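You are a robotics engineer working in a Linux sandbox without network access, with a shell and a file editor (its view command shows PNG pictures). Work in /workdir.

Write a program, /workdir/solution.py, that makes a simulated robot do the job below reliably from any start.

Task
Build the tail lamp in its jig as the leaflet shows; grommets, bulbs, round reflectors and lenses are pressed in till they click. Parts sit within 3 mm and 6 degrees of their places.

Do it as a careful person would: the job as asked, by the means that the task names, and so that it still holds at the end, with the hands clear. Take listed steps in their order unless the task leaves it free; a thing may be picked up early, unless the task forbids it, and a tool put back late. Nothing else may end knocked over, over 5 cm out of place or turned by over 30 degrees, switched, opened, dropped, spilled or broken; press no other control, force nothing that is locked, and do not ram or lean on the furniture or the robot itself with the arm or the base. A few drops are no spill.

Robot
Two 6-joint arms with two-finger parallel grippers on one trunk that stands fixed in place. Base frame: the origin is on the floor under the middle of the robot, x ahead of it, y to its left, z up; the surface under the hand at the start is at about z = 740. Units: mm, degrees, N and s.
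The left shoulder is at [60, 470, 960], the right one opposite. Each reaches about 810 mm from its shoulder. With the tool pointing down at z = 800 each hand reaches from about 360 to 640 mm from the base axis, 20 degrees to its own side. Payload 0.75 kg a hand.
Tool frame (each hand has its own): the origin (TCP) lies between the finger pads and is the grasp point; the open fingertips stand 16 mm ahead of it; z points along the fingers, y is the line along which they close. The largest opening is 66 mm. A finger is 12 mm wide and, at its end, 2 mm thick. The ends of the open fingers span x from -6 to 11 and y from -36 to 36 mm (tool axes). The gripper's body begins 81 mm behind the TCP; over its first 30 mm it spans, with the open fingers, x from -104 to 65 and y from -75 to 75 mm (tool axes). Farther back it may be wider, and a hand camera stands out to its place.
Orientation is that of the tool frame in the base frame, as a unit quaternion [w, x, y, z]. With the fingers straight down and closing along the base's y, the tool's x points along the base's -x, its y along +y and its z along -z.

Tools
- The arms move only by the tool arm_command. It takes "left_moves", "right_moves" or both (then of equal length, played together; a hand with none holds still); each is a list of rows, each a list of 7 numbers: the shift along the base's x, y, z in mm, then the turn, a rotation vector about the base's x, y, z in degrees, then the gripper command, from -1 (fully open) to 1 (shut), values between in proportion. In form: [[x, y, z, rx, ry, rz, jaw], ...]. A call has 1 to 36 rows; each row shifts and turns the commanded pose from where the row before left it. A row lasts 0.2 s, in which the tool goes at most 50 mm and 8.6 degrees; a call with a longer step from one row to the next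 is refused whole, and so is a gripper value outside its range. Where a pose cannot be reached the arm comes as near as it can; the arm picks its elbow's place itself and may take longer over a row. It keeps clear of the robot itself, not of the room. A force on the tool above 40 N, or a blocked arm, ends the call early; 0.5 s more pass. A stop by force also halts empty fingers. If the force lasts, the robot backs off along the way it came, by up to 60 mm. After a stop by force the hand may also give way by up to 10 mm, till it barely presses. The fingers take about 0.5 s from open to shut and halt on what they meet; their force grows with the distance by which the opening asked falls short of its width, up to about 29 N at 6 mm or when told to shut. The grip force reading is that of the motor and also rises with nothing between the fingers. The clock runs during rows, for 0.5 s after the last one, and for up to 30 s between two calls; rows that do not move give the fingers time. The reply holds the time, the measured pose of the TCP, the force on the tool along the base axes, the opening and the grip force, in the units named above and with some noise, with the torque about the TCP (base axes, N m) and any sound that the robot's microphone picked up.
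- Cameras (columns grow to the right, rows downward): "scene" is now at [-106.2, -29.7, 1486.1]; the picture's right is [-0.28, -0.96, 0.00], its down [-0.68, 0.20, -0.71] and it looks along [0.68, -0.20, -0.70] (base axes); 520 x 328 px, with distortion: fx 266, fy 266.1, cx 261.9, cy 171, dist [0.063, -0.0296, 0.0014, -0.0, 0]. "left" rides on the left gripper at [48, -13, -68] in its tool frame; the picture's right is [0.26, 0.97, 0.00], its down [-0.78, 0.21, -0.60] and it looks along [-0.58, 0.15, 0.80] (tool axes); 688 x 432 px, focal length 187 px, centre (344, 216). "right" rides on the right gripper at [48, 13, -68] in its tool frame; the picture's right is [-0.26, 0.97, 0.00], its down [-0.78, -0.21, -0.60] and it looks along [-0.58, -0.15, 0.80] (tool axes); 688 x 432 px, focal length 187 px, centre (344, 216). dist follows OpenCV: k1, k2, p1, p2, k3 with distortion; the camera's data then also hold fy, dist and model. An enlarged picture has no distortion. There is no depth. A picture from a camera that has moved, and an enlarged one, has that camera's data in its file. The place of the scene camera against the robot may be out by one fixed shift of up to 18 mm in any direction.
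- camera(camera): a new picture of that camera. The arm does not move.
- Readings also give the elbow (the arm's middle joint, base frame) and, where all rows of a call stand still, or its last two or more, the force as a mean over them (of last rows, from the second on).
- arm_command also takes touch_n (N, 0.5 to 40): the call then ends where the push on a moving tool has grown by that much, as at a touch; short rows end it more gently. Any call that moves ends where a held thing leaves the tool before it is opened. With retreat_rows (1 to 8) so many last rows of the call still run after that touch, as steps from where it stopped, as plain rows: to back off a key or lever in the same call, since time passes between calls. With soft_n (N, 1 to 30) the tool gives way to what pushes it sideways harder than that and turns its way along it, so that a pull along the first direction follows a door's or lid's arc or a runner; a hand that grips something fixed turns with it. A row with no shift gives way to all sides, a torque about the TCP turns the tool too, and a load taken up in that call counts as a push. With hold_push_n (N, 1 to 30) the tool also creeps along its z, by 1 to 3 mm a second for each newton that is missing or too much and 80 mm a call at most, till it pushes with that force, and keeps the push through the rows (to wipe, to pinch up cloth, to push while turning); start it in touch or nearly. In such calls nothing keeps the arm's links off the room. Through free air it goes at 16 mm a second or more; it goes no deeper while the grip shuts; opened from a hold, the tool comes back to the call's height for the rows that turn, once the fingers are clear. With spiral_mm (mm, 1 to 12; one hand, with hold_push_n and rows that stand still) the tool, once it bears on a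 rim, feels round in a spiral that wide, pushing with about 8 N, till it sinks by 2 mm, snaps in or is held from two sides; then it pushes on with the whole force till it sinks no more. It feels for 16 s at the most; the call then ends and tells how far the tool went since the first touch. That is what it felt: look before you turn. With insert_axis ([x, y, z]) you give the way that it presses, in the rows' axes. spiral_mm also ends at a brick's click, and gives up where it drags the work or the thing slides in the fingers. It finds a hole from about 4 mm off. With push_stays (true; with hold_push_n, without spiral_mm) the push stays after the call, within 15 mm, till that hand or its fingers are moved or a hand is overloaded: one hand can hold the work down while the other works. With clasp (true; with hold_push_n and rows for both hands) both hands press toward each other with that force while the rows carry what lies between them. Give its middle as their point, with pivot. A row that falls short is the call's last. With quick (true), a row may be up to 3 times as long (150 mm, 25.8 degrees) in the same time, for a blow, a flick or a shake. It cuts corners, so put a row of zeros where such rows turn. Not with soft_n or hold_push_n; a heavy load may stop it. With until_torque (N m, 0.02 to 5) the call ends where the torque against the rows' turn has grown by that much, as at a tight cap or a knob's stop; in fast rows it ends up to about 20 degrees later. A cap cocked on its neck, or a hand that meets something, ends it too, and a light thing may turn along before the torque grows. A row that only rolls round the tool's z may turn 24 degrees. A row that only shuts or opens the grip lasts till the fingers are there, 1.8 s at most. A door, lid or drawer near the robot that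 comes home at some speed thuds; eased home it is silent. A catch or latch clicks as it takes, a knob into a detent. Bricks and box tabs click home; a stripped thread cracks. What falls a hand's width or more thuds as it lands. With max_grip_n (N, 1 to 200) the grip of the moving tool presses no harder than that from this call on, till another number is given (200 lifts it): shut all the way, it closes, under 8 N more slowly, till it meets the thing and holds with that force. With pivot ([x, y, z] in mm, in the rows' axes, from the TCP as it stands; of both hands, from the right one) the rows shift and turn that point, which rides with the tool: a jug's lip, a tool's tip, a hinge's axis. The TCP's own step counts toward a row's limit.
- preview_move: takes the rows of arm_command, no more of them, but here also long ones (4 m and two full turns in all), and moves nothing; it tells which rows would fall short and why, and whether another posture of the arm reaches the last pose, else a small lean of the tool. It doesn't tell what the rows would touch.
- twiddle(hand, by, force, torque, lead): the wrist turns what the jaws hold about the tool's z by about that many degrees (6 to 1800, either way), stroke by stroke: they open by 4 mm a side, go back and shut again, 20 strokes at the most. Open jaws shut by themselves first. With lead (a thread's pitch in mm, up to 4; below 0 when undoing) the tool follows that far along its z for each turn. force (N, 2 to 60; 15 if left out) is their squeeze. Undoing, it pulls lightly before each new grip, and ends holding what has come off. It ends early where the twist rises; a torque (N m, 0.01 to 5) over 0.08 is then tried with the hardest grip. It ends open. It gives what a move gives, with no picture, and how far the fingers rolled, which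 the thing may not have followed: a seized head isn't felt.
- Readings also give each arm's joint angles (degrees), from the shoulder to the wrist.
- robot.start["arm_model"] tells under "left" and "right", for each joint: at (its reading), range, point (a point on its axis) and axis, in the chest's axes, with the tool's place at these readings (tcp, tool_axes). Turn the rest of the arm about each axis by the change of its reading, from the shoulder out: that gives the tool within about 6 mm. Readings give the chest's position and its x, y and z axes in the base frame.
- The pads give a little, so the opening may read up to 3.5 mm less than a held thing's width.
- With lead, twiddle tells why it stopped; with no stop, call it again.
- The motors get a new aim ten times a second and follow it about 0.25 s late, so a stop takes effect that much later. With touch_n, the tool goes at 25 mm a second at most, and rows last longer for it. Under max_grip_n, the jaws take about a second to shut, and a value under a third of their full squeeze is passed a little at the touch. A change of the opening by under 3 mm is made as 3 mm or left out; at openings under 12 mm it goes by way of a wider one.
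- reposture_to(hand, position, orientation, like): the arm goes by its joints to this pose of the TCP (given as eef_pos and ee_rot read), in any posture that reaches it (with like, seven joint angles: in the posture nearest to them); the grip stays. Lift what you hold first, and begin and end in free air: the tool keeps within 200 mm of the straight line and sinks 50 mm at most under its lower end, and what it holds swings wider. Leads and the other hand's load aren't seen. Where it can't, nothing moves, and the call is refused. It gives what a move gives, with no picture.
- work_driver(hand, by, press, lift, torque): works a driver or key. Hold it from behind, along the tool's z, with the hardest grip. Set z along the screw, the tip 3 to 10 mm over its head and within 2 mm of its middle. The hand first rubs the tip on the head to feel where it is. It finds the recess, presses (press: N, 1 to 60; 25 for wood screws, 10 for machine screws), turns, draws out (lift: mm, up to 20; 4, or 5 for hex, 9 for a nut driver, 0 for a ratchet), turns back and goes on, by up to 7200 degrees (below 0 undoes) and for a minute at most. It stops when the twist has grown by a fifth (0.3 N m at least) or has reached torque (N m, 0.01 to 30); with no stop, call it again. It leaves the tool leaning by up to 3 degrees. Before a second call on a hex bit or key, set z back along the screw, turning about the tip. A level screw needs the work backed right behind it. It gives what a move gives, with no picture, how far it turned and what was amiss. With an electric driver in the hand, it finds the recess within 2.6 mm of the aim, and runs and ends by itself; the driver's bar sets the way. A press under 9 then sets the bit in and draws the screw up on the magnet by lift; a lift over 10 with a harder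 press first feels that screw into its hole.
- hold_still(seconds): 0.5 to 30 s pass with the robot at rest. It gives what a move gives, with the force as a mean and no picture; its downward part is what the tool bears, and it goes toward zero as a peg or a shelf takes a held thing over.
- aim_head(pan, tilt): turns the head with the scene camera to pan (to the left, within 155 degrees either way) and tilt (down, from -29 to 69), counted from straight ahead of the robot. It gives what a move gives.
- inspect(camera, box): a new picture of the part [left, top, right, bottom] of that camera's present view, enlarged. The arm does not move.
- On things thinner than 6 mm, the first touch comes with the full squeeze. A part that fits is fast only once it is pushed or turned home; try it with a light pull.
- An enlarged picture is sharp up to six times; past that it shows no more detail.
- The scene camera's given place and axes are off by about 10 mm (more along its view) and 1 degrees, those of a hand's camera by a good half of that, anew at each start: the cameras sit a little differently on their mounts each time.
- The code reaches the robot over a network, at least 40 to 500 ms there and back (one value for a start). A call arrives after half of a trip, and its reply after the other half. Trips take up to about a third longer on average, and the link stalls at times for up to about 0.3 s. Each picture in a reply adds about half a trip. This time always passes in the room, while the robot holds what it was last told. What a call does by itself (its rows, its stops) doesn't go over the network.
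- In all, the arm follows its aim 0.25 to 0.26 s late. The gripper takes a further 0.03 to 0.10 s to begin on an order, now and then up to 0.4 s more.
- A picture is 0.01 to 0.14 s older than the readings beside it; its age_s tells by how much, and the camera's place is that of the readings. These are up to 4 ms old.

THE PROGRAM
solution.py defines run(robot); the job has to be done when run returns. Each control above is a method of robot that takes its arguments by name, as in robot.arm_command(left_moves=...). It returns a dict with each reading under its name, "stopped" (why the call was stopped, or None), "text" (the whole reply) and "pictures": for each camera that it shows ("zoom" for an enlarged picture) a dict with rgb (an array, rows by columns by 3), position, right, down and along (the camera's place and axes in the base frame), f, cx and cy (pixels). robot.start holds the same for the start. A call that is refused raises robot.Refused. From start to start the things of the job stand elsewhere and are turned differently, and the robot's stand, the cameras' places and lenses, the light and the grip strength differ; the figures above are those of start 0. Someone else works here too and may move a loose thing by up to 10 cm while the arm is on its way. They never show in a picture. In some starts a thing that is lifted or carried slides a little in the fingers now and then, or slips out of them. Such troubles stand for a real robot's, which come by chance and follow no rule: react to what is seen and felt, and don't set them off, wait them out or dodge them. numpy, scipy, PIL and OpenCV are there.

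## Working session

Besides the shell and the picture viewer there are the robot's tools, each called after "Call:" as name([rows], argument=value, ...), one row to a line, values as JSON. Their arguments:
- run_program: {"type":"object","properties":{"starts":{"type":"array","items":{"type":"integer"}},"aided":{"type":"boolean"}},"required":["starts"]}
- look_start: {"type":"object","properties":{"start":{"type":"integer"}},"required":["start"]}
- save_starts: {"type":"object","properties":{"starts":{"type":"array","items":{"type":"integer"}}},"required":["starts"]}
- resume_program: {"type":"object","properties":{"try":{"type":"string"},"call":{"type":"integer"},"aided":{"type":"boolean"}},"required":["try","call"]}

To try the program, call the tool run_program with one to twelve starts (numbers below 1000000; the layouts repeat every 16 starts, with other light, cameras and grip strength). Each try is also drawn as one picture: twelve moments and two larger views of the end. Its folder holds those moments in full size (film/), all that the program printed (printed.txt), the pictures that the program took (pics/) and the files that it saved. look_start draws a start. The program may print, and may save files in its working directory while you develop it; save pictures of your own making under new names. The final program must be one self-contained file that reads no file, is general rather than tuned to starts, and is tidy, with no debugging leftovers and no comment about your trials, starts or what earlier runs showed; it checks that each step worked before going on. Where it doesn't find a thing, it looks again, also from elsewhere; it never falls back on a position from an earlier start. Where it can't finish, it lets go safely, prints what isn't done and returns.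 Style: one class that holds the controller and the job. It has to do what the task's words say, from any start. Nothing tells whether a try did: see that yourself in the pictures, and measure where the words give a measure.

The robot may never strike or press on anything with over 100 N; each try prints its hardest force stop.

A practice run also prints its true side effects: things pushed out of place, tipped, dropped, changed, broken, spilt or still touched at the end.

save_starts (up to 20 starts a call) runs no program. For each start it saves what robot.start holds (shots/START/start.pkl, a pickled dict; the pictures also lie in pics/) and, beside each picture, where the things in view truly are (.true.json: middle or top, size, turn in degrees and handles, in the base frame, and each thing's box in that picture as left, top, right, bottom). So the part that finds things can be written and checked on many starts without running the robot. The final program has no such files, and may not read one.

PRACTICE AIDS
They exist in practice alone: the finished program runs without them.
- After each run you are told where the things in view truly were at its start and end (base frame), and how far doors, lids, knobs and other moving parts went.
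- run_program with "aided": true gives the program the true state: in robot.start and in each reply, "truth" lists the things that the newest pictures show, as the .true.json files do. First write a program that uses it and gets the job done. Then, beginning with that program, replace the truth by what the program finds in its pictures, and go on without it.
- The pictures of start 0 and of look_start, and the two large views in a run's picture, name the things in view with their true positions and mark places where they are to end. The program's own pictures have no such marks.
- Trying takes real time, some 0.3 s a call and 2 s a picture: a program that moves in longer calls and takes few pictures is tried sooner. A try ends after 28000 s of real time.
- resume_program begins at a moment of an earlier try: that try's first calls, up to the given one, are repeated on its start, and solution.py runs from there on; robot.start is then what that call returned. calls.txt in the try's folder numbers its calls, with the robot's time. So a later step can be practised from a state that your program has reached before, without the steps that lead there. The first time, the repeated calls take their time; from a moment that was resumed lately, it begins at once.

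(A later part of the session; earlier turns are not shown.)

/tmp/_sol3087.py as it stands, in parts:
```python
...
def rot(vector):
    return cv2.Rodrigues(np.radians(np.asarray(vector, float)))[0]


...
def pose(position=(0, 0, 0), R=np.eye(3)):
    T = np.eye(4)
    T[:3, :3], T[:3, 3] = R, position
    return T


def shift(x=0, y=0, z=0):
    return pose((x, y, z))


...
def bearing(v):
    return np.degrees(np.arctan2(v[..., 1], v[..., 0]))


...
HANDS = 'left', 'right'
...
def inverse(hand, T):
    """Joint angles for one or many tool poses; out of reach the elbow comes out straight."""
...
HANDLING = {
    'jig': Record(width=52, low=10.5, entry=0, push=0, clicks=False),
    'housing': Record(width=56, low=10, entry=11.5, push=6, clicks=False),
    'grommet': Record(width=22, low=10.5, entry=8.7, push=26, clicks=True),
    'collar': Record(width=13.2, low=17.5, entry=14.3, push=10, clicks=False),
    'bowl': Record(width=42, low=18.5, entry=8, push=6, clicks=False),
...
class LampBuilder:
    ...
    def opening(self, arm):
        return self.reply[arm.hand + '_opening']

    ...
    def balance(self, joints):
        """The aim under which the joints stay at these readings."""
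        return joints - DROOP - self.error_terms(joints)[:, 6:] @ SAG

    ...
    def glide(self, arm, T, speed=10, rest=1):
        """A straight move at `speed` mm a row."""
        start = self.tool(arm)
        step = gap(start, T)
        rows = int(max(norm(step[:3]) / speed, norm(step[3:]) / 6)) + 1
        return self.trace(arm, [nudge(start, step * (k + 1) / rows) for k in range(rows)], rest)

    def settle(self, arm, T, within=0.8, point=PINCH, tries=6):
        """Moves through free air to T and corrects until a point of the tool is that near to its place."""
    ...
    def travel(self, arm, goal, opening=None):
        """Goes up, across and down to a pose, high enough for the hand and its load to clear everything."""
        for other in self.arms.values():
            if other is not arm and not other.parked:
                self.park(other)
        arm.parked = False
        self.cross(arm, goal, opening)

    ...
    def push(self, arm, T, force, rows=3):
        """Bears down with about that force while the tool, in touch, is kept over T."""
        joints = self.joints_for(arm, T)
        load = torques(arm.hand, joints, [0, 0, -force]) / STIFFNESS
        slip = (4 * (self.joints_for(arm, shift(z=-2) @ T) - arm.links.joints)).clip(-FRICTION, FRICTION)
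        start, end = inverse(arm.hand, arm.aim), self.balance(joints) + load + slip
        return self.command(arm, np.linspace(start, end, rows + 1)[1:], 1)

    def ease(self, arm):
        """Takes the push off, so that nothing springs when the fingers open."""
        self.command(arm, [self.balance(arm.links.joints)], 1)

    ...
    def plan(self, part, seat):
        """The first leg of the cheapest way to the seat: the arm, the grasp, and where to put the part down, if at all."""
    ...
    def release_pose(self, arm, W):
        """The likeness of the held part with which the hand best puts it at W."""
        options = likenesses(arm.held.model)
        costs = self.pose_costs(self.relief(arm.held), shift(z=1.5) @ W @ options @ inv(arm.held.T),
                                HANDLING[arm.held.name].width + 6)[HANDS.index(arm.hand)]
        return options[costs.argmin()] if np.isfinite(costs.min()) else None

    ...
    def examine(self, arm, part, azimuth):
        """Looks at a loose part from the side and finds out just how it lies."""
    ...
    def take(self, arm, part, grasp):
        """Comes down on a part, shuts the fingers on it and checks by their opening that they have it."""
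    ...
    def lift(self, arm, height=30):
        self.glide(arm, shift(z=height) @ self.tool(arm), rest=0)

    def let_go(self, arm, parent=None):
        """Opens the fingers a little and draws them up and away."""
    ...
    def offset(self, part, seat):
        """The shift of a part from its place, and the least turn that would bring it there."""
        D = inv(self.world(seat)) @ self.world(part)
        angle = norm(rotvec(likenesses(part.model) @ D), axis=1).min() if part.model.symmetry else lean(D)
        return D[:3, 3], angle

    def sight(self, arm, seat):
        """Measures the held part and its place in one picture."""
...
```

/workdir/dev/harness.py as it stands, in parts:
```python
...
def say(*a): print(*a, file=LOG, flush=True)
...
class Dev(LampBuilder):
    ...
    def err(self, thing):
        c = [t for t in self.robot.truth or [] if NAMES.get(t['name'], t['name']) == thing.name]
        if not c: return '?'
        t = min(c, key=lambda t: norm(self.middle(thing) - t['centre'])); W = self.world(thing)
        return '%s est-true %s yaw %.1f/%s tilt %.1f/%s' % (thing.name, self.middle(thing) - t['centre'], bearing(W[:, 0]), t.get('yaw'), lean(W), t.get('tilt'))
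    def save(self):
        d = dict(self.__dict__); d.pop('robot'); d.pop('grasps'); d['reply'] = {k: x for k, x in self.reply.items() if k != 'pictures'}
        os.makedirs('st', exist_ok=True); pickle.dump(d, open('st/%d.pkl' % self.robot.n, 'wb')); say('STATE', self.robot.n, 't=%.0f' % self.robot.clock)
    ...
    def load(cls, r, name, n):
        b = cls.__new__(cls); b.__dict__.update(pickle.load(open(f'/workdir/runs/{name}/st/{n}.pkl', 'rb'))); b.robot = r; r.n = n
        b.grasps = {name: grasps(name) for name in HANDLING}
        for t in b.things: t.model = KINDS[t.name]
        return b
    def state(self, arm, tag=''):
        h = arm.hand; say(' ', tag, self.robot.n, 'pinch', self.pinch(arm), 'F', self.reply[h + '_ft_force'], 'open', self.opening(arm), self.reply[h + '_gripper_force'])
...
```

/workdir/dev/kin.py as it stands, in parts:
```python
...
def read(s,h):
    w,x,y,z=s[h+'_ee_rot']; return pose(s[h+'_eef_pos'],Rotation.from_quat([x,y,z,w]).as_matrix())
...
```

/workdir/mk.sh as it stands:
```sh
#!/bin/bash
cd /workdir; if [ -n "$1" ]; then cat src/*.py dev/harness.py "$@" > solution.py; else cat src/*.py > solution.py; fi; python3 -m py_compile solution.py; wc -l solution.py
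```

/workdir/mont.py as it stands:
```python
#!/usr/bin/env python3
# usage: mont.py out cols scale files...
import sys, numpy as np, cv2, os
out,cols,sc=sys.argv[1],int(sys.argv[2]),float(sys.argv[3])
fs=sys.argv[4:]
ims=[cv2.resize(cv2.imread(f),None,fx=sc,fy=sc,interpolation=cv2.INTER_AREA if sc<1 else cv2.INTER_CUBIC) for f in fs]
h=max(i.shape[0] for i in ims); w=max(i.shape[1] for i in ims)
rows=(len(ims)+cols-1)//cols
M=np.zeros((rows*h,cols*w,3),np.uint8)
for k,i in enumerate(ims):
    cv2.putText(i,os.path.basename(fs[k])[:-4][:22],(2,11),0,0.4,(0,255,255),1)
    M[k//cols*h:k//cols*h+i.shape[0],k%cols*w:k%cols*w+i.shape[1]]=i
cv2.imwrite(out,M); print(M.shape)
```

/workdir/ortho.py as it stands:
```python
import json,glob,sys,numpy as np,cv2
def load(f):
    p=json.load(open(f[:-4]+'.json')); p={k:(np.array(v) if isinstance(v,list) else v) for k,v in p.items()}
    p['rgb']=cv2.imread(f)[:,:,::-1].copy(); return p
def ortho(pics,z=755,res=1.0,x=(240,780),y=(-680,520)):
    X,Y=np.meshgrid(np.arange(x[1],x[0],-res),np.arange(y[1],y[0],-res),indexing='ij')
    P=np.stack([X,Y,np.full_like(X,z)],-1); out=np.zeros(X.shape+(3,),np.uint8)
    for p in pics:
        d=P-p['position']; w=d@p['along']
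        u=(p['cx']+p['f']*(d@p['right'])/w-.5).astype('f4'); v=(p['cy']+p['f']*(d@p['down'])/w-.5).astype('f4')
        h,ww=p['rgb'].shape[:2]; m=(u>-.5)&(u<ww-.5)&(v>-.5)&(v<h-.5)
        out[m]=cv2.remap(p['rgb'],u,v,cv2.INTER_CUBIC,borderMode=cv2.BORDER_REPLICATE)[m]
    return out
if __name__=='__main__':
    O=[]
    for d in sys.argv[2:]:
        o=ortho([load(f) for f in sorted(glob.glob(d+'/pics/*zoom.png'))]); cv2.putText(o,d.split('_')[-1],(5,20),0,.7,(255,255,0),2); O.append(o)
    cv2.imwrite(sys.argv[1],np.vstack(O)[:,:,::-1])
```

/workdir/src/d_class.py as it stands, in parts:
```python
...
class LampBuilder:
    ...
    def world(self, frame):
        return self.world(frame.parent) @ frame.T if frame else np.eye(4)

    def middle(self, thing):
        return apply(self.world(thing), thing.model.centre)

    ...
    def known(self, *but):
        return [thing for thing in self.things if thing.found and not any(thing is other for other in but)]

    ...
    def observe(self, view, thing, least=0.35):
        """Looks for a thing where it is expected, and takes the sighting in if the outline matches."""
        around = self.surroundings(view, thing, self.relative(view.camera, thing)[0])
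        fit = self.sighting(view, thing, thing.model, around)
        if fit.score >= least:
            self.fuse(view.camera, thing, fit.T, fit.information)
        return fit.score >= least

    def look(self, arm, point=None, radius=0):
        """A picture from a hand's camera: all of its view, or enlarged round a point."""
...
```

View /workdir/v/a.png

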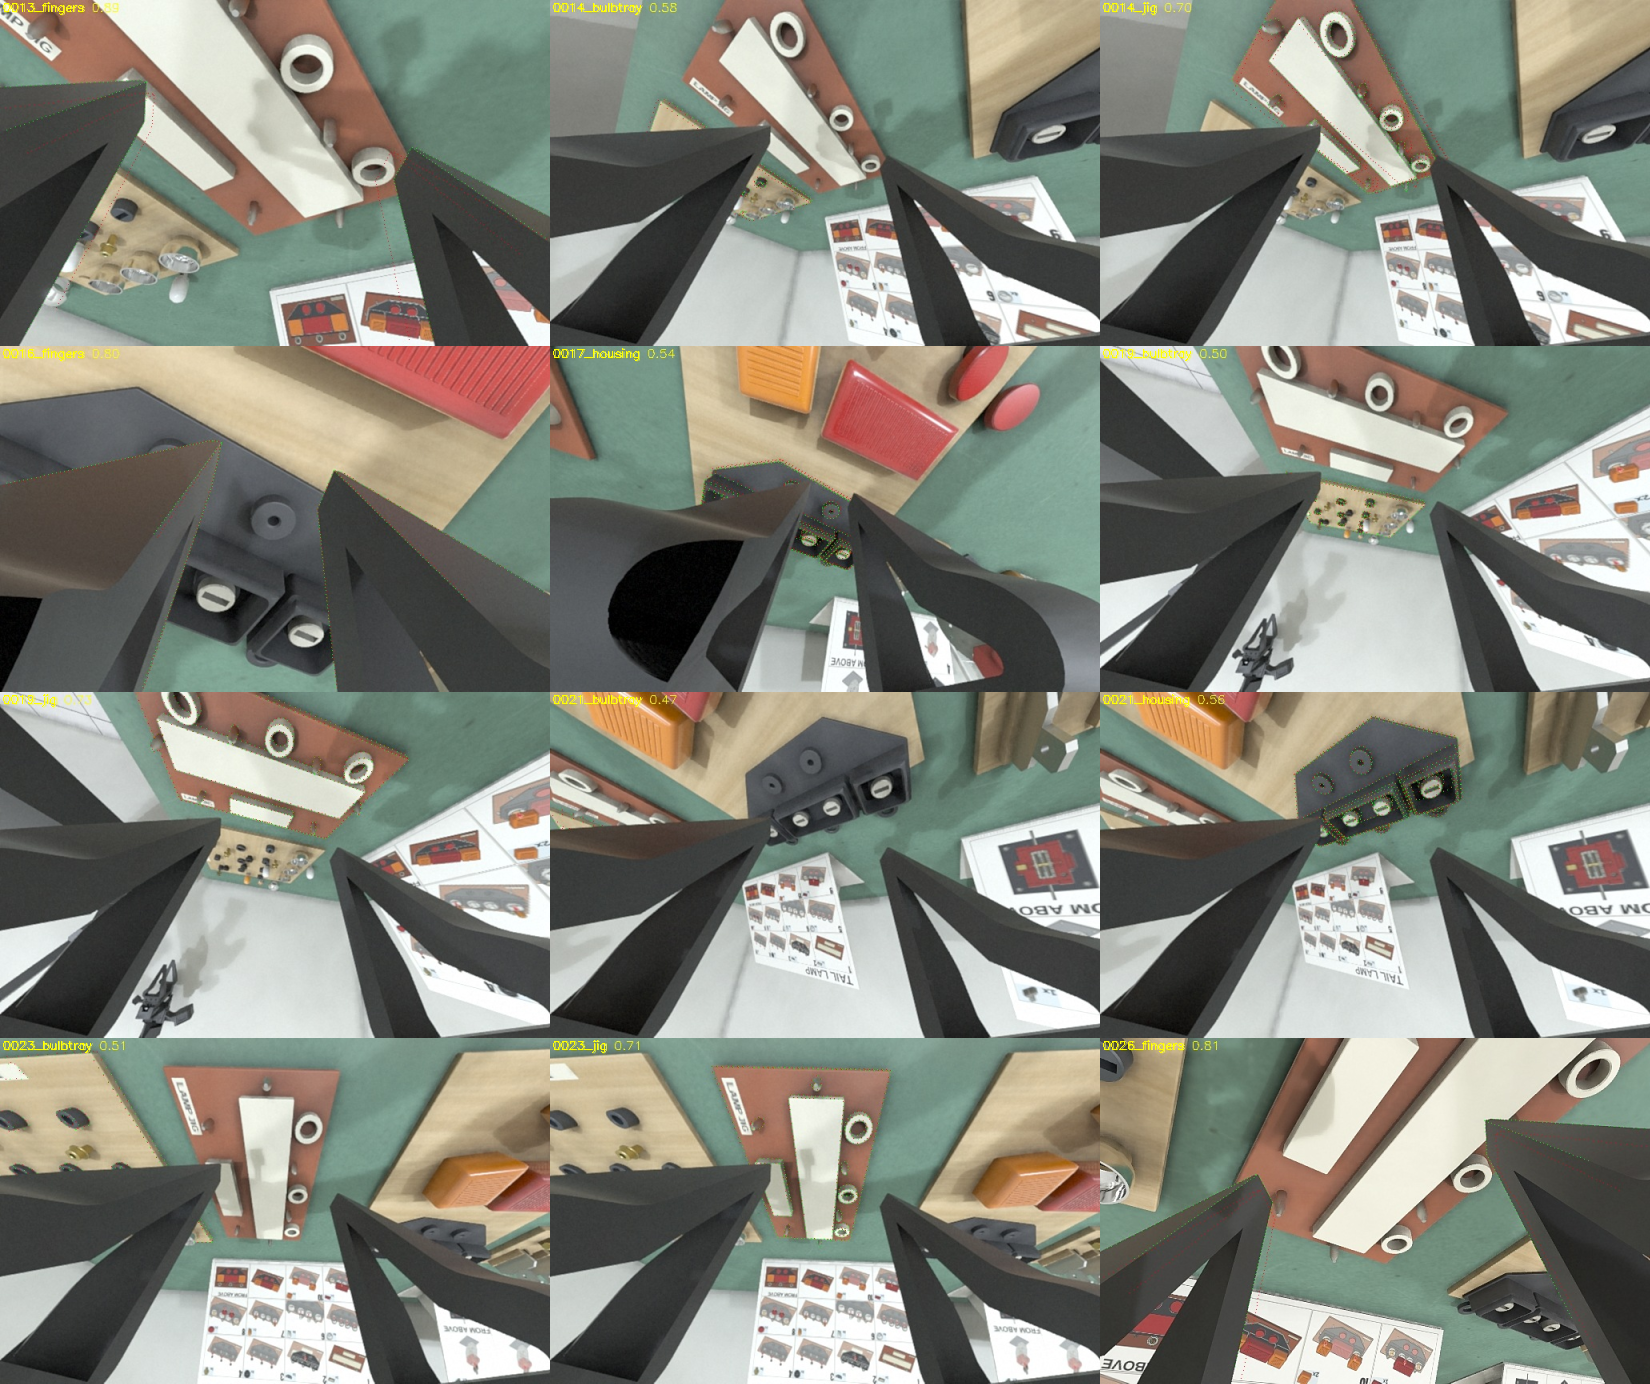

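```bash
cd /workdir && cat > dev/x3.py <<'EOF'
def ins(b,arm,seat,mode='pos'):
    part,how=arm.held,HANDLING[seat.name]
    like=b.release_pose(arm,b.world(seat))
    over=lambda h: shift(z=h)@b.world(seat)@like@inv(part.T)
    def rep(t):
        d,a=b.offset(part,seat); say('  ',t,b.robot.n,'off',np.round(d,2).tolist(),'ang %.1f'%a,'F',b.reply[arm.hand+'_ft_force'],'open',b.opening(arm),b.clicked)
    b.clicked=False
    b.travel(arm,over(how.entry+25)); b.sight(arm,seat); rep('high')
    b.settle(arm,over(how.entry+6),1.5,point=part.T[:3,3]); b.sight(arm,seat); rep('low')
    b.settle(arm,over(how.entry+3),0.8,point=part.T[:3,3]); rep('low2'); b.save()
    for h in (how.entry-2,how.entry/2-1,-1):
        b.glide(arm,over(h),3); rep('h%.0f'%h)
    for F in (5,12,20,28):
        if F>how.push+7: break
        b.push(arm,over(b.offset(part,seat)[0][2]),F); rep('F%d'%F)
    b.ease(arm); rep('ease'); b.sight(arm,seat); rep('seen')
    b.let_go(arm,seat.parent); part.seat=seat; seat.part=part
    v=b.look(arm,b.middle(part),part.model.radius+30); b.observe(v,seat.parent); b.observe(v,part); rep('end'); say(b.err(part)); b.save()
def nxt(b,seat):
    p=min((b.plan(x,seat) for x in b.known() if x.name==seat.name and not x.seat),key=lambda p:p.cost); say('PLAN',seat.name,p.cost,p.arm.hand,p.stop is not None)
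    T=b.world(p.part)@p.grasp; b.examine(p.arm,p.part,bearing(T[:,1])-90); say(b.err(p.part)); p=b.plan(p.part,seat); say('PLAN',p.cost,p.arm.hand,p.stop is not None)
    b.take(p.arm,p.part,p.grasp); b.state(p.arm,'took'); b.lift(p.arm); return p
def main(r):
    b=Dev.load(r,'016_start10',48)
    ins(b,b.arms['left'],b.seats[0])
    for s in b.seats[1:3]:
        p=nxt(b,s); ins(b,p.arm,s)
EOF
./mk.sh dev/x3.py
```

```text
1393 solution.py
```

Call:
resume_program(try="016_start10", call=48, aided=true)

```text
start 10: the program ran to its end; ended at 242 s after 91 calls; force stops 0; side effects: none; picture: runs/017_start10/film.png
truly, at the start (base frame, mm): lamp jig middle [437.0, -50.0, 756.0], turned -1.0 degrees; lamp housing middle [564.0, 281.0, 764.0], turned -97.0 degrees; reflector bowl middle [550.0, -210.0, 762.0], turned -88.0 degrees; reflector bowl middle [553.0, -282.0, 762.0], turned -88.0 degrees; reflector bowl middle [555.0, -354.0, 762.0], turned -88.0 degrees; reflector bowl middle [549.0, -485.0, 758.0], turned -172.0 degrees; steel collar middle [374.0, -268.0, 761.0], turned 81.0 degrees; steel collar middle [337.0, -445.0, 761.0], turned -156.0 degrees; amber bulb middle [439.0, -427.0, 770.0], turned -160.0 degrees; white bulb middle [612.0, -282.0, 761.0], turned -75.0 degrees; white bulb middle [488.0, -318.0, 770.0], turned -25.0 degrees; amber bulb middle [494.0, -502.0, 750.0], turned 10.0 degrees; amber lens middle [403.0, 216.0, 767.0], turned -170.0 degrees; red lens middle [408.0, 322.0, 767.0], turned -89.0 degrees; amber lens middle [316.0, 272.0, 767.0], turned -114.0 degrees; round reflector middle [340.0, 368.0, 758.0], turned 55.0 degrees
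truly, at the end (base frame, mm): lamp jig middle [437.0, -50.0, 756.0], turned -1.0 degrees; lamp housing middle [437.0, -49.0, 777.0], turned -1.0 degrees; reflector bowl middle [550.0, -210.0, 762.0], turned -88.0 degrees; reflector bowl middle [553.0, -282.0, 762.0], turned -88.0 degrees; reflector bowl middle [549.0, -485.0, 758.0], turned -172.0 degrees; steel collar middle [374.0, -268.0, 761.0], turned 81.0 degrees; steel collar middle [505.0, -278.0, 761.0], turned 119.0 degrees; steel collar middle [337.0, -445.0, 761.0], turned -156.0 degrees; amber bulb middle [439.0, -427.0, 770.0], turned -160.0 degrees; white bulb middle [612.0, -282.0, 761.0], turned -75.0 degrees; white bulb middle [488.0, -318.0, 770.0], turned -25.0 degrees; amber lens middle [403.0, 216.0, 767.0], turned -170.0 degrees; red lens middle [408.0, 322.0, 767.0], turned -89.0 degrees; amber lens middle [316.0, 272.0, 767.0], turned -114.0 degrees; round reflector middle [340.0, 368.0, 758.0], turned 55.0 degrees; round reflector middle [340.0, 432.0, 749.0], turned 32.0 degrees
```

```bash
cd /workdir && cat runs/017_start10/dbg.txt | cut -c1-200; ./mont.py v/a.png 3 0.8 $(ls runs/017_start10/o/*.jpg | grep -v survey | head -18)
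```

```text
  see 50 housing sc 0.62 innov [-0.2 -0.   0.1 -0.2  0.   0. ] sd [0.6 0.2 0.3 0.5 2.  0.5]
  see 50 jig sc 0.00 innov [ 0.  0.  0. -0. -0.  0.] sd [1.2 1.2 1.2 0.3 0.3 0.3]
   high 50 off [-4.75, -0.7, 32.69] ang 0.4 F [-2.1, 4.1, -1.7] open 55.4 False
  see 55 housing sc 0.61 innov [-0.1  0.  -0.   0.1  0.1  0. ] sd [0.6 0.2 0.3 0.5 2.  0.5]
  see 55 jig sc 0.00 innov [-0.  0.  0. -0.  0.  0.] sd [1.2 1.2 1.2 0.3 0.3 0.3]
   low 55 off [-0.75, 0.37, 15.38] ang 0.3 F [-6.0, 11.2, -1.5] open 55.4 False
   low2 61 off [1.13, -2.6, 21.27] ang 0.4 F [-4.6, 9.0, -2.1] open 55.4 False
STATE 61 t=127
   h10 62 off [-0.23, 0.96, 8.29] ang 0.3 F [1.8, -3.8, -2.1] open 55.4 False
   h5 63 off [-0.26, 0.51, 4.6] ang 0.1 F [-5.7, 11.2, 0.0] open 55.4 False
   h-1 64 off [0.77, -0.57, 3.09] ang 0.4 F [-2.7, 3.7, 2.2] open 55.4 False
   F5 65 off [0.37, 0.13, 0.57] ang 0.5 F [4.2, -5.2, 5.2] open 55.4 False
   F12 66 off [-0.47, 0.25, 0.09] ang 2.1 F [8.0, -5.6, 13.6] open 55.6 False
   ease 67 off [-0.71, 0.14, 0.09] ang 2.0 F [3.1, -8.1, 0.9] open 55.6 False
  see 68 housing sc 0.63 innov [ 0.6  0.2  0.4  0.9 -1.7 -0.2] sd [0.6 0.2 0.3 0.5 2.  0.5]
  see 68 jig sc 0.66 innov [-0.3 -1.3  1.  -0.2  0.3  0.4] sd [1.2 1.1 1.2 0.3 0.3 0.3]
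   seen 68 off [0.07, 0.7, 0.07] ang 0.4 F [3.1, -8.1, 0.9] open 55.6 False
  see 72 jig sc 0.61 innov [ 0.2 -0.5  0.4  0.4  0.3  0.1] sd [1.  0.9 0.9 0.3 0.3 0.3]
  see 72 housing sc 0.64 innov [ 0.2 -0.1 -0.8  0.5 -0.1 -0. ] sd [1.6 1.5 2.2 4.  4.  3. ]
   end 72 off [-0.38, 0.71, -0.16] ang 0.1 F [0.5, -0.2, -2.4] open 61.6 False
housing est-true [ 2.3  3.8 -1.8] yaw -0.7/-1.0 tilt 0.1/0
STATE 72 t=139
PLAN grommet 0.9066327534487649 right False
  see 75 bulb tray sc 0.66 innov [ 2.2 -2.1  0.3  0.4  0.2  0.3] sd [1.4 1.3 1.3 0.4 0.4 0.3]
  rec 75 grommet sc 0.91 m 1.29 lean 0 moved [ 1.3 -0.1 -0.2]
?
PLAN 0.9064927387767429 right False
  see 77 grommet sc 0.78 innov [ 0.8 -0.5  0.5 -0.1  0.1  1.1] sd [ 1.1  1.1  1.   0.6  0.6 10. ]
  took 82 pinch [ 431.8 -282.7  760.9] F [-2.5, -1.1, 0.8] open 17.3 33.3
  see 85 grommet sc 0.37 innov [-2.7 -0.7  0.8 -5.3  9.2  3.8] sd [ 1.4  1.6  0.8  3.   3.  10.5]
  see 85 housing sc 0.70 innov [-0.3 -0.1  0.1 -0.1  0.2  0. ] sd [1.2 1.2 1.5 0.5 0.4 0.4]
   high 85 off [-6.26, 0.67, 29.7] ang 9.3 F [-2.4, -5.3, 1.8] open 17.3 False
  see 88 grommet sc 0.38 innov [-0.1 -0.3  0.1 -0.3  0.8 -3. ] sd [ 0.5  0.5  0.5  1.5  1.9 10.5]
  see 88 housing sc 0.77 innov [ 0.3 -0.2  0.1 -0.4  0.2  0.1] sd [0.7 0.8 0.8 0.3 0.3 0.2]
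   low 88 off [-1.1, 1.44, 12.6] ang 0.3 F [-1.2, -2.8, -0.9] open 17.3 False
   low2 94 off [0.06, -0.54, 10.24] ang 0.2 F [1.7, 4.1, -2.0] open 17.3 False
STATE 94 t=178
   h7 95 off [-0.84, 0.37, 7.44] ang 0.1 F [-2.7, -3.9, 0.4] open 19.4 False
   h3 96 off [-0.22, 1.19, 7.14] ang 0.1 F [-1.3, -3.1, 5.8] open 20.7 False
   h-1 97 off [-0.18, 1.04, 6.64] ang 0.1 F [-5.2, -5.9, 10.7] open 20.7 False
   F5 98 off [-1.61, -0.05, 4.94] ang 0.5 F [1.3, 2.2, 4.0] open 20.7 False
   F12 99 off [-1.09, 0.18, 3.54] ang 0.5 F [-0.7, -3.9, 13.4] open 20.7 False
   F20 100 off [-1.08, 0.14, 3.44] ang 0.7 F [1.2, -2.2, 20.9] open 20.5 False
   F28 101 off [-1.16, 0.01, 3.43] ang 1.0 F [4.8, 3.4, 27.5] open 20.5 False
   ease 102 off [-1.11, 0.14, 3.73] ang 1.2 F [-0.4, -1.4, 0.4] open 20.7 False
  see 103 grommet sc 0.56 innov [ 1.1 -0.1  1.5  4.4 -3.6 -5.4] sd [ 0.5  0.5  0.4  1.5  1.8 10.5]
  see 103 housing sc 0.77 innov [-0.2  0.5  0.3  0.2 -0.1  0.2] sd [0.7 0.8 0.8 0.3 0.3 0.2]
   seen 103 off [-1.05, 0.91, 3.29] ang 2.0 F [-0.4, -1.4, 0.4] open 20.7 False
  see 107 housing sc 0.73 innov [ 0.3 -0.3 -0.  -0.1 -0.   0.1] sd [0.6 0.7 0.7 0.2 0.3 0.2]
  see 107 grommet sc 0.72 innov [ 0.6  0.4 -1.6 -2.6 -0.9  0. ] sd [ 1.2  1.2  2.   4.   4.1 10.9]
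   end 107 off [-0.1, -0.43, 3.74] ang 0.9 F [0.1, 0.2, -3.0] open 27.7 False
?
STATE 107 t=194
PLAN grommet 1.0053644589162474 right False
  see 109 bulb tray sc 0.71 innov [-1.5  1.   1.1  0.4 -0.4  0.2] sd [1.2 1.2 1.1 0.3 0.3 0.3]
  rec 109 grommet sc 0.75 m 1.07 lean 0 moved [ 0.3  0.4 -0.3]
?
PLAN 1.0055996285720437 right False
  see 111 grommet sc 0.82 innov [-0.4  0.4  0.2  0.1 -0.2  7.4] sd [ 1.2  1.2  1.   0.7  0.7 10. ]
  took 115 pinch [ 422.6 -345.5  760.7] F [-2.3, -0.5, 3.8] open 17.3 32.3
  see 118 grommet sc 0.36 innov [ 0.1  0.6 -0.7  1.1  1.7  5.4] sd [ 1.8  1.2  0.9  2.9  3.1 10.5]
  see 118 housing sc 0.75 innov [-0.1 -0.6 -0.  -0.1 -0.1  0.2] sd [1.  1.  1.1 0.3 0.3 0.3]
   high 118 off [-1.76, 3.37, 32.67] ang 1.9 F [-3.5, -5.3, 1.2] open 17.3 False
  see 122 grommet sc 0.79 innov [-0.4 -1.6  1.6 -0.8 -1.5 -1.5] sd [ 0.3  0.7  0.5  2.1  1.  10.5]
  see 122 housing sc 0.71 innov [-0.   0.  -0.3 -0.1  0.2  0.1] sd [0.5 0.5 0.6 0.2 0.2 0.2]
   low 122 off [-0.19, -0.48, 16.8] ang 1.3 F [0.1, -0.4, -0.4] open 20.9 False
   low2 126 off [-0.38, -0.08, 10.29] ang 0.0 F [-1.1, -0.9, -2.2] open 20.9 False
STATE 126 t=225
   h7 127 off [1.2, 1.58, 10.58] ang 0.6 F [-2.9, -1.8, 1.9] open 20.9 False
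   h3 128 off [1.52, 2.51, 9.98] ang 0.8 F [1.0, 1.8, 4.2] open 20.9 False
   h-1 129 off [1.72, 2.89, 9.98] ang 1.0 F [-2.0, -3.4, 6.7] open 20.9 False
   F5 130 off [-0.12, -0.79, 7.95] ang 0.3 F [-1.5, -1.0, 2.3] open 20.9 False
   F12 131 off [-0.11, -0.83, 4.32] ang 0.6 F [0.9, 2.5, 6.5] open 20.9 False
   F20 132 off [0.02, -0.89, 3.91] ang 0.9 F [2.4, 4.6, 18.6] open 20.9 False
   !! 133 None ['heard: snap']
   F28 133 off [0.32, -0.92, 3.29] ang 1.3 F [-0.6, 2.9, 21.0] open 20.9 False
   ease 134 off [0.41, -0.83, 3.59] ang 1.3 F [-2.3, -2.6, -1.3] open 20.9 False
  see 135 grommet sc 0.83 innov [-0.2 -0.5  0.6 -0.   0.2 -1.5] sd [ 0.2  0.6  0.4  2.1  0.8 10.5]
  see 135 housing sc 0.67 innov [ 0.7  0.1 -0.  -0.2 -0.4 -0.2] sd [0.7 0.6 0.7 0.2 0.2 0.2]
   seen 135 off [-0.08, 0.05, 2.43] ang 1.1 F [-2.3, -2.6, -1.3] open 20.9 False
  see 139 housing sc 0.65 innov [-0.1  0.  -0.4  0.   0.1  0.1] sd [0.6 0.6 0.6 0.2 0.2 0.2]
  see 139 grommet sc 0.68 innov [-0.   0.5 -1.4  0.1  0.8 -3.3] sd [ 1.2  1.2  2.   4.   4.  10.9]
   end 139 off [-0.15, -0.38, 2.83] ang 0.5 F [-0.1, -0.2, -2.2] open 27.7 False
?
STATE 139 t=242
(2076, 1650, 3)
```

View /workdir/v/a.png

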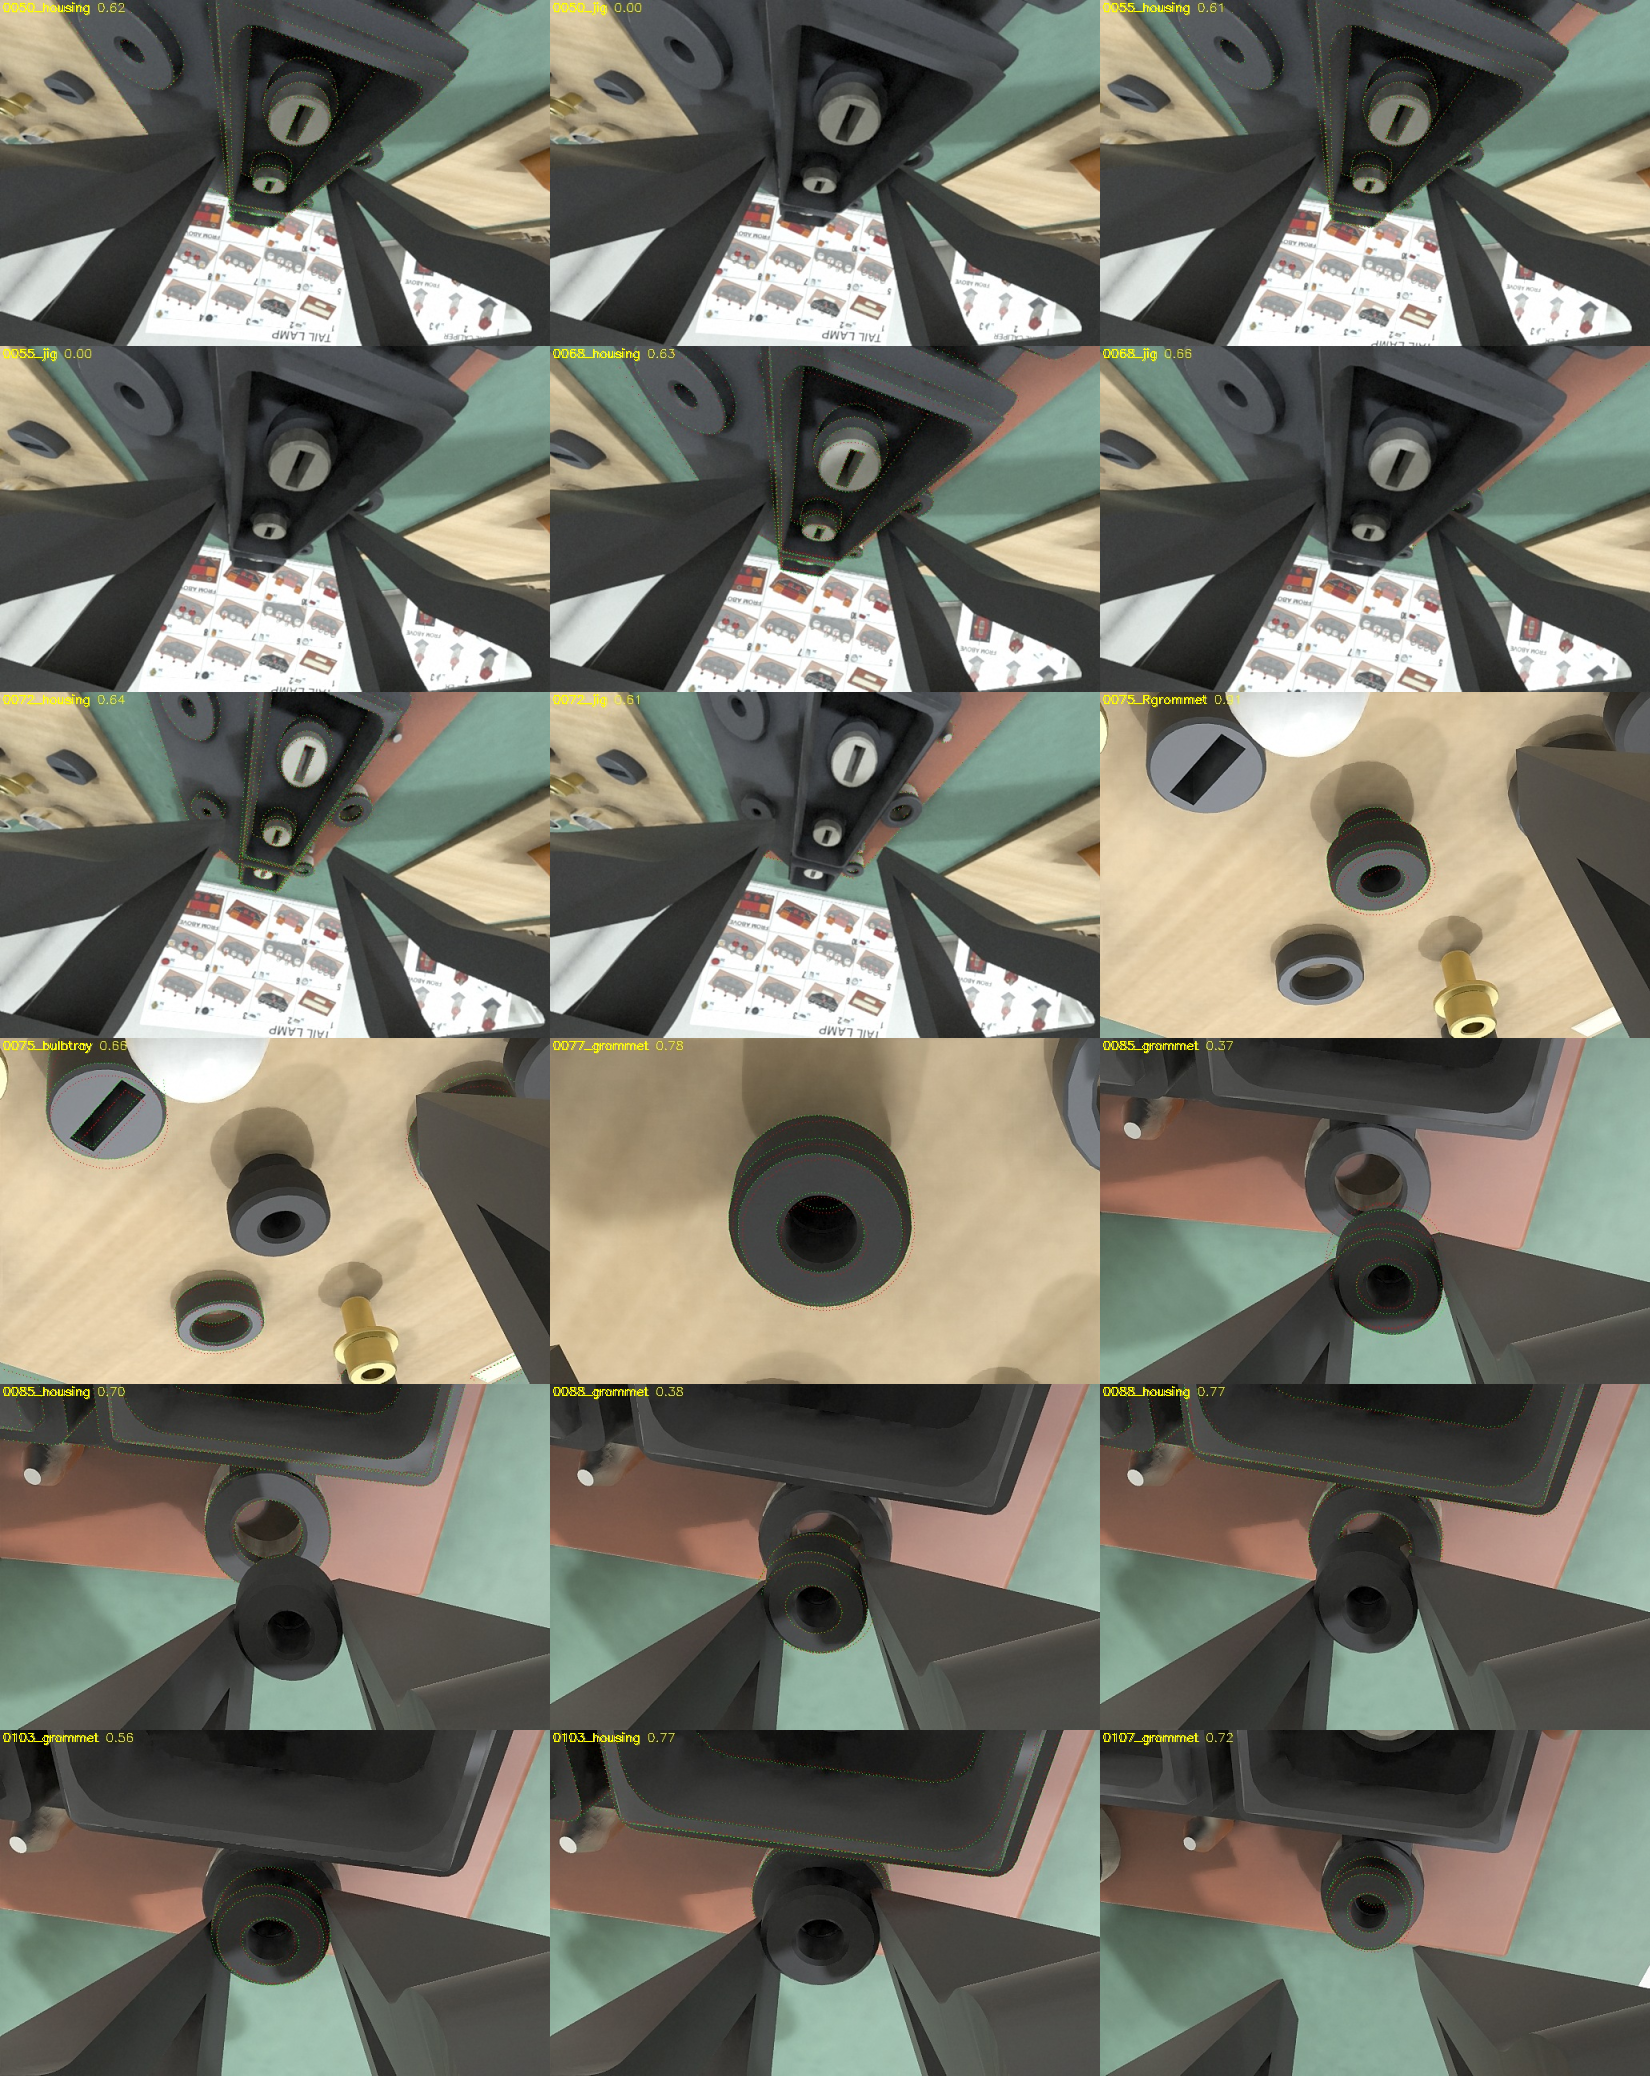

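```bash
cd /workdir && cat >> dev/base.py <<'EOF'
def readlog(name):
    f=open(f'/workdir/runs/{name}/log.pkl','rb'); L=[]
    while True:
        try: L.append(pickle.load(f))
        except Exception: return L
def readpose(a,h):
    w,x,y,z=a[h+'_ee_rot']; return pose(a[h+'_eef_pos'],Rotation.from_quat([x,y,z,w]).as_matrix())
EOF
cat > dev/t9.py <<'EOF'
exec(open('dev/base.py').read())
L=readlog('017_start10'); S=pickle.load(open('runs/016_start10/st/48.pkl','rb')); aim={h:S['arms'][h].aim.copy() for h in HANDS}
b=LampBuilder.__new__(LampBuilder); q0={h:S['arms'][h].links.joints for h in HANDS}
for n,(name,k,a) in enumerate(L):
    if name!='arm_command': continue
    h='left' if 'left_moves' in k else 'right'
    for r in k[h+'_moves']: aim[h]=pose(aim[h][:3,3]+r[:3],rot(r[3:6])@aim[h][:3,:3])
    q=inverse(h,readpose(a,h)); qa=inverse(h,aim[h])
    if n+48<66 or 83<n+48<96: print(n+48,len(k[h+'_moves']),'q',q.round(1),'dq',q-q0[h],'lead',qa-b.balance(q))
    q0[h]=q
print(L[133-48][2]['text']); print(L[133-48][2].keys())
EOF
python3 dev/t9.py; ls runs/017_start10/film
```

```text
49 22 q [-60.7  60.8  38.9  22.7  69.1 -62.4] dq [ -47.58   11.47  -27.26   45.06    3.15 -160.14] lead [ 0.33  1.2  -1.29  0.21  1.11  0.28]
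51 3 q [-60.6  62.4  38.9  23.   67.5 -63.2] dq [ 0.18  1.66  0.02  0.25 -1.57 -0.76] lead [ 0.43  1.12 -1.58  0.34  0.65  0.24]
52 2 q [-60.5  62.5  38.9  23.   67.5 -63.1] dq [ 0.03  0.02 -0.05 -0.01  0.01  0.04] lead [ 0.42  1.15 -1.66  0.36  0.96  0.85]
53 2 q [-60.5  62.5  38.8  23.   67.5 -63. ] dq [ 0.06  0.06 -0.09 -0.02  0.01  0.07] lead [ 0.39  1.25 -1.95  0.44  1.19  0.94]
54 2 q [-60.5  63.1  37.6  23.3  68.5 -62.9] dq [-0.02  0.6  -1.12  0.29  0.95  0.18] lead [ 0.41  0.79 -1.16  0.21  0.48  0.89]
56 2 q [-60.5  62.9  39.4  23.2  66.8 -62.9] dq [ 0.05 -0.19  1.74 -0.02 -1.71 -0.  ] lead [ 0.2   0.43 -1.55  0.35  1.35  0.44]
57 2 q [-60.5  63.   37.6  23.6  67.9 -62.9] dq [-0.05  0.11 -1.76  0.36  1.12 -0.08] lead [ 0.24  0.73 -1.14  0.02  0.74  0.45]
58 2 q [-60.5  63.2  38.5  23.4  67.3 -62.8] dq [ 0.02  0.17  0.89 -0.17 -0.55  0.1 ] lead [ 0.43  0.08 -0.92 -0.18  0.98  0.65]
59 2 q [-60.4  63.1  38.   23.   67.9 -62.9] dq [ 0.03 -0.14 -0.55 -0.39  0.6  -0.07] lead [ 0.34 -0.34 -1.54  0.17  0.79  0.33]
60 2 q [-60.5  63.   38.8  23.6  67.5 -63.1] dq [-0.   -0.04  0.82  0.53 -0.44 -0.17] lead [ 0.23  0.1  -1.29  0.04  0.88  0.75]
61 2 q [-60.5  63.1  36.7  23.2  68.7 -62.6] dq [-0.01  0.1  -2.13 -0.39  1.21  0.51] lead [ 0.25  0.23 -0.37  0.05  0.04  0.5 ]
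62 6 q [-60.4  63.1  39.2  23.6  66.6 -63.7] dq [ 0.04 -0.01  2.52  0.4  -2.05 -1.1 ] lead [ 0.15  0.75 -1.21  0.08  1.04  0.67]
63 3 q [-60.4  63.7  38.6  23.5  66.7 -63.4] dq [-0.01  0.62 -0.56 -0.07  0.05  0.25] lead [ 0.11  0.91 -1.45 -0.07  0.75  0.81]
64 3 q [-60.4  63.8  38.9  23.8  65.9 -63.7] dq [-0.01  0.04  0.3   0.27 -0.77 -0.32] lead [ 0.14  1.35 -1.38  0.05  0.69  0.35]
65 4 q [-60.2  63.9  39.   23.1  65.8 -63.4] dq [ 0.2   0.12  0.1  -0.63 -0.14  0.34] lead [-0.01  1.54 -1.35 -1.69  1.73  0.7 ]
84 13 q [ 58.   48.1  61.9   5.6  66.3 -54.7] dq [ 33.85  19.43 -39.72  -0.77  12.22  69.48] lead [-0.42  0.4   0.2   0.46 -0.28 -0.14]
86 3 q [ 60.9  45.9  70.1  -3.2  54.7 -48.1] dq [  2.89  -2.14   8.18  -8.79 -11.61   6.59] lead [-0.02 -0.76  0.08  0.    0.36 -0.  ]
87 2 q [ 60.8  46.   69.8  -3.5  54.9 -48.2] dq [-0.1   0.07 -0.31 -0.24  0.26 -0.08] lead [-0.5  -0.12 -0.56  0.22  0.35 -0.37]
89 2 q [ 60.8  45.9  69.8  -4.1  54.9 -47.6] dq [-0.03 -0.07 -0.05 -0.61 -0.04  0.6 ] lead [-0.21  0.6  -0.08  0.17  0.46 -0.01]
90 2 q [ 60.9  46.3  69.6  -4.2  55.2 -47.5] dq [ 0.17  0.31 -0.15 -0.09  0.33  0.15] lead [ 0.09  0.83 -0.72  0.58  0.18 -0.76]
91 2 q [ 61.   46.7  68.9  -3.9  55.4 -47.7] dq [ 0.02  0.41 -0.7   0.27  0.15 -0.23] lead [-0.52  0.46 -0.04  0.36 -0.26 -0.61]
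92 2 q [ 61.   46.6  69.5  -4.1  55.2 -47.7] dq [-0.01 -0.06  0.56 -0.23 -0.14 -0.04] lead [-0.54 -0.87  0.49  0.25 -0.23 -0.2 ]
93 2 q [ 60.9  46.6  69.4  -3.8  55.4 -47.7] dq [-0.05  0.01 -0.06  0.28  0.14  0.06] lead [-0.52 -0.94  0.25  0.3  -0.43 -0.08]
94 2 q [ 60.9  46.5  69.7  -4.3  54.8 -47.4] dq [ 0.02 -0.12  0.26 -0.5  -0.55  0.29] lead [-0.49 -0.88  0.29  0.45  0.01 -0.61]
95 3 q [ 61.   46.9  69.5  -4.   54.7 -47.6] dq [ 0.03  0.4  -0.21  0.29 -0.12 -0.2 ] lead [-0.46  0.5   0.07  0.53 -0.42 -0.75]
clock: 235.0
left_eef_pos: [195.8, 621.7, 1063.4]
left_ee_rot: [-0.012, 0.026, 0.999, 0.018]
left_ft_force: [-0.5, -0.2, -0.1]
left_moment: [-0.02, 0.02, 0.03]
left_opening: 61.6
left_gripper_force: 0.0
left_joint angles: [-45.8, -29.9, 0.0, 117.4, -2.4, 92.0, -48.9]
left_elbow: [-8.0, 399.9, 1250.0]
right_eef_pos: [437.3, 10.7, 786.2]
right_ee_rot: [0.098, -0.646, 0.755, 0.06]
right_ft_force: [-0.6, 2.9, 21.0]
right_moment: [0.23, 0.42, -0.04]
right_opening: 20.9
right_gripper_force: 32.6
right_joint angles: [50.3, 56.8, 0.0, 51.4, 5.6, 59.7, -33.1]
right_elbow: [241.0, -251.9, 1074.0]
right joints allow a turn about the tool's z of: [200.0, -140.0]
chest position: [-0.1, 0.2, 960.1]
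chest axes: [[1.0, 0.0, 0.0002], [0.0, 1.0, -0.0002], [-0.0002, 0.0002, 1.0]]
head pan, tilt: [-0.1, 52.0]
heard: snap
dict_keys(['stopped', 'text', 'clock', 'left_eef_pos', 'left_ee_rot', 'left_ft_force', 'left_moment', 'left_opening', 'left_gripper_force', 'left_joint angles', 'left_elbow', 'right_eef_pos', 'right_ee_rot', 'right_ft_force', 'right_moment', 'right_opening', 'right_gripper_force', 'right_joint angles', 'right_elbow', "right joints allow a turn about the tool's z of", 'chest position', 'chest axes', 'head pan, tilt', 'heard', 'truth', 'pictures'])
00_0s.png
01_47s.png
02_70s.png
03_82s.png
04_94s.png
05_106s.png
06_128s.png
07_148s.png
08_168s.png
09_187s.png
10_223s.png
11_242s.png
```

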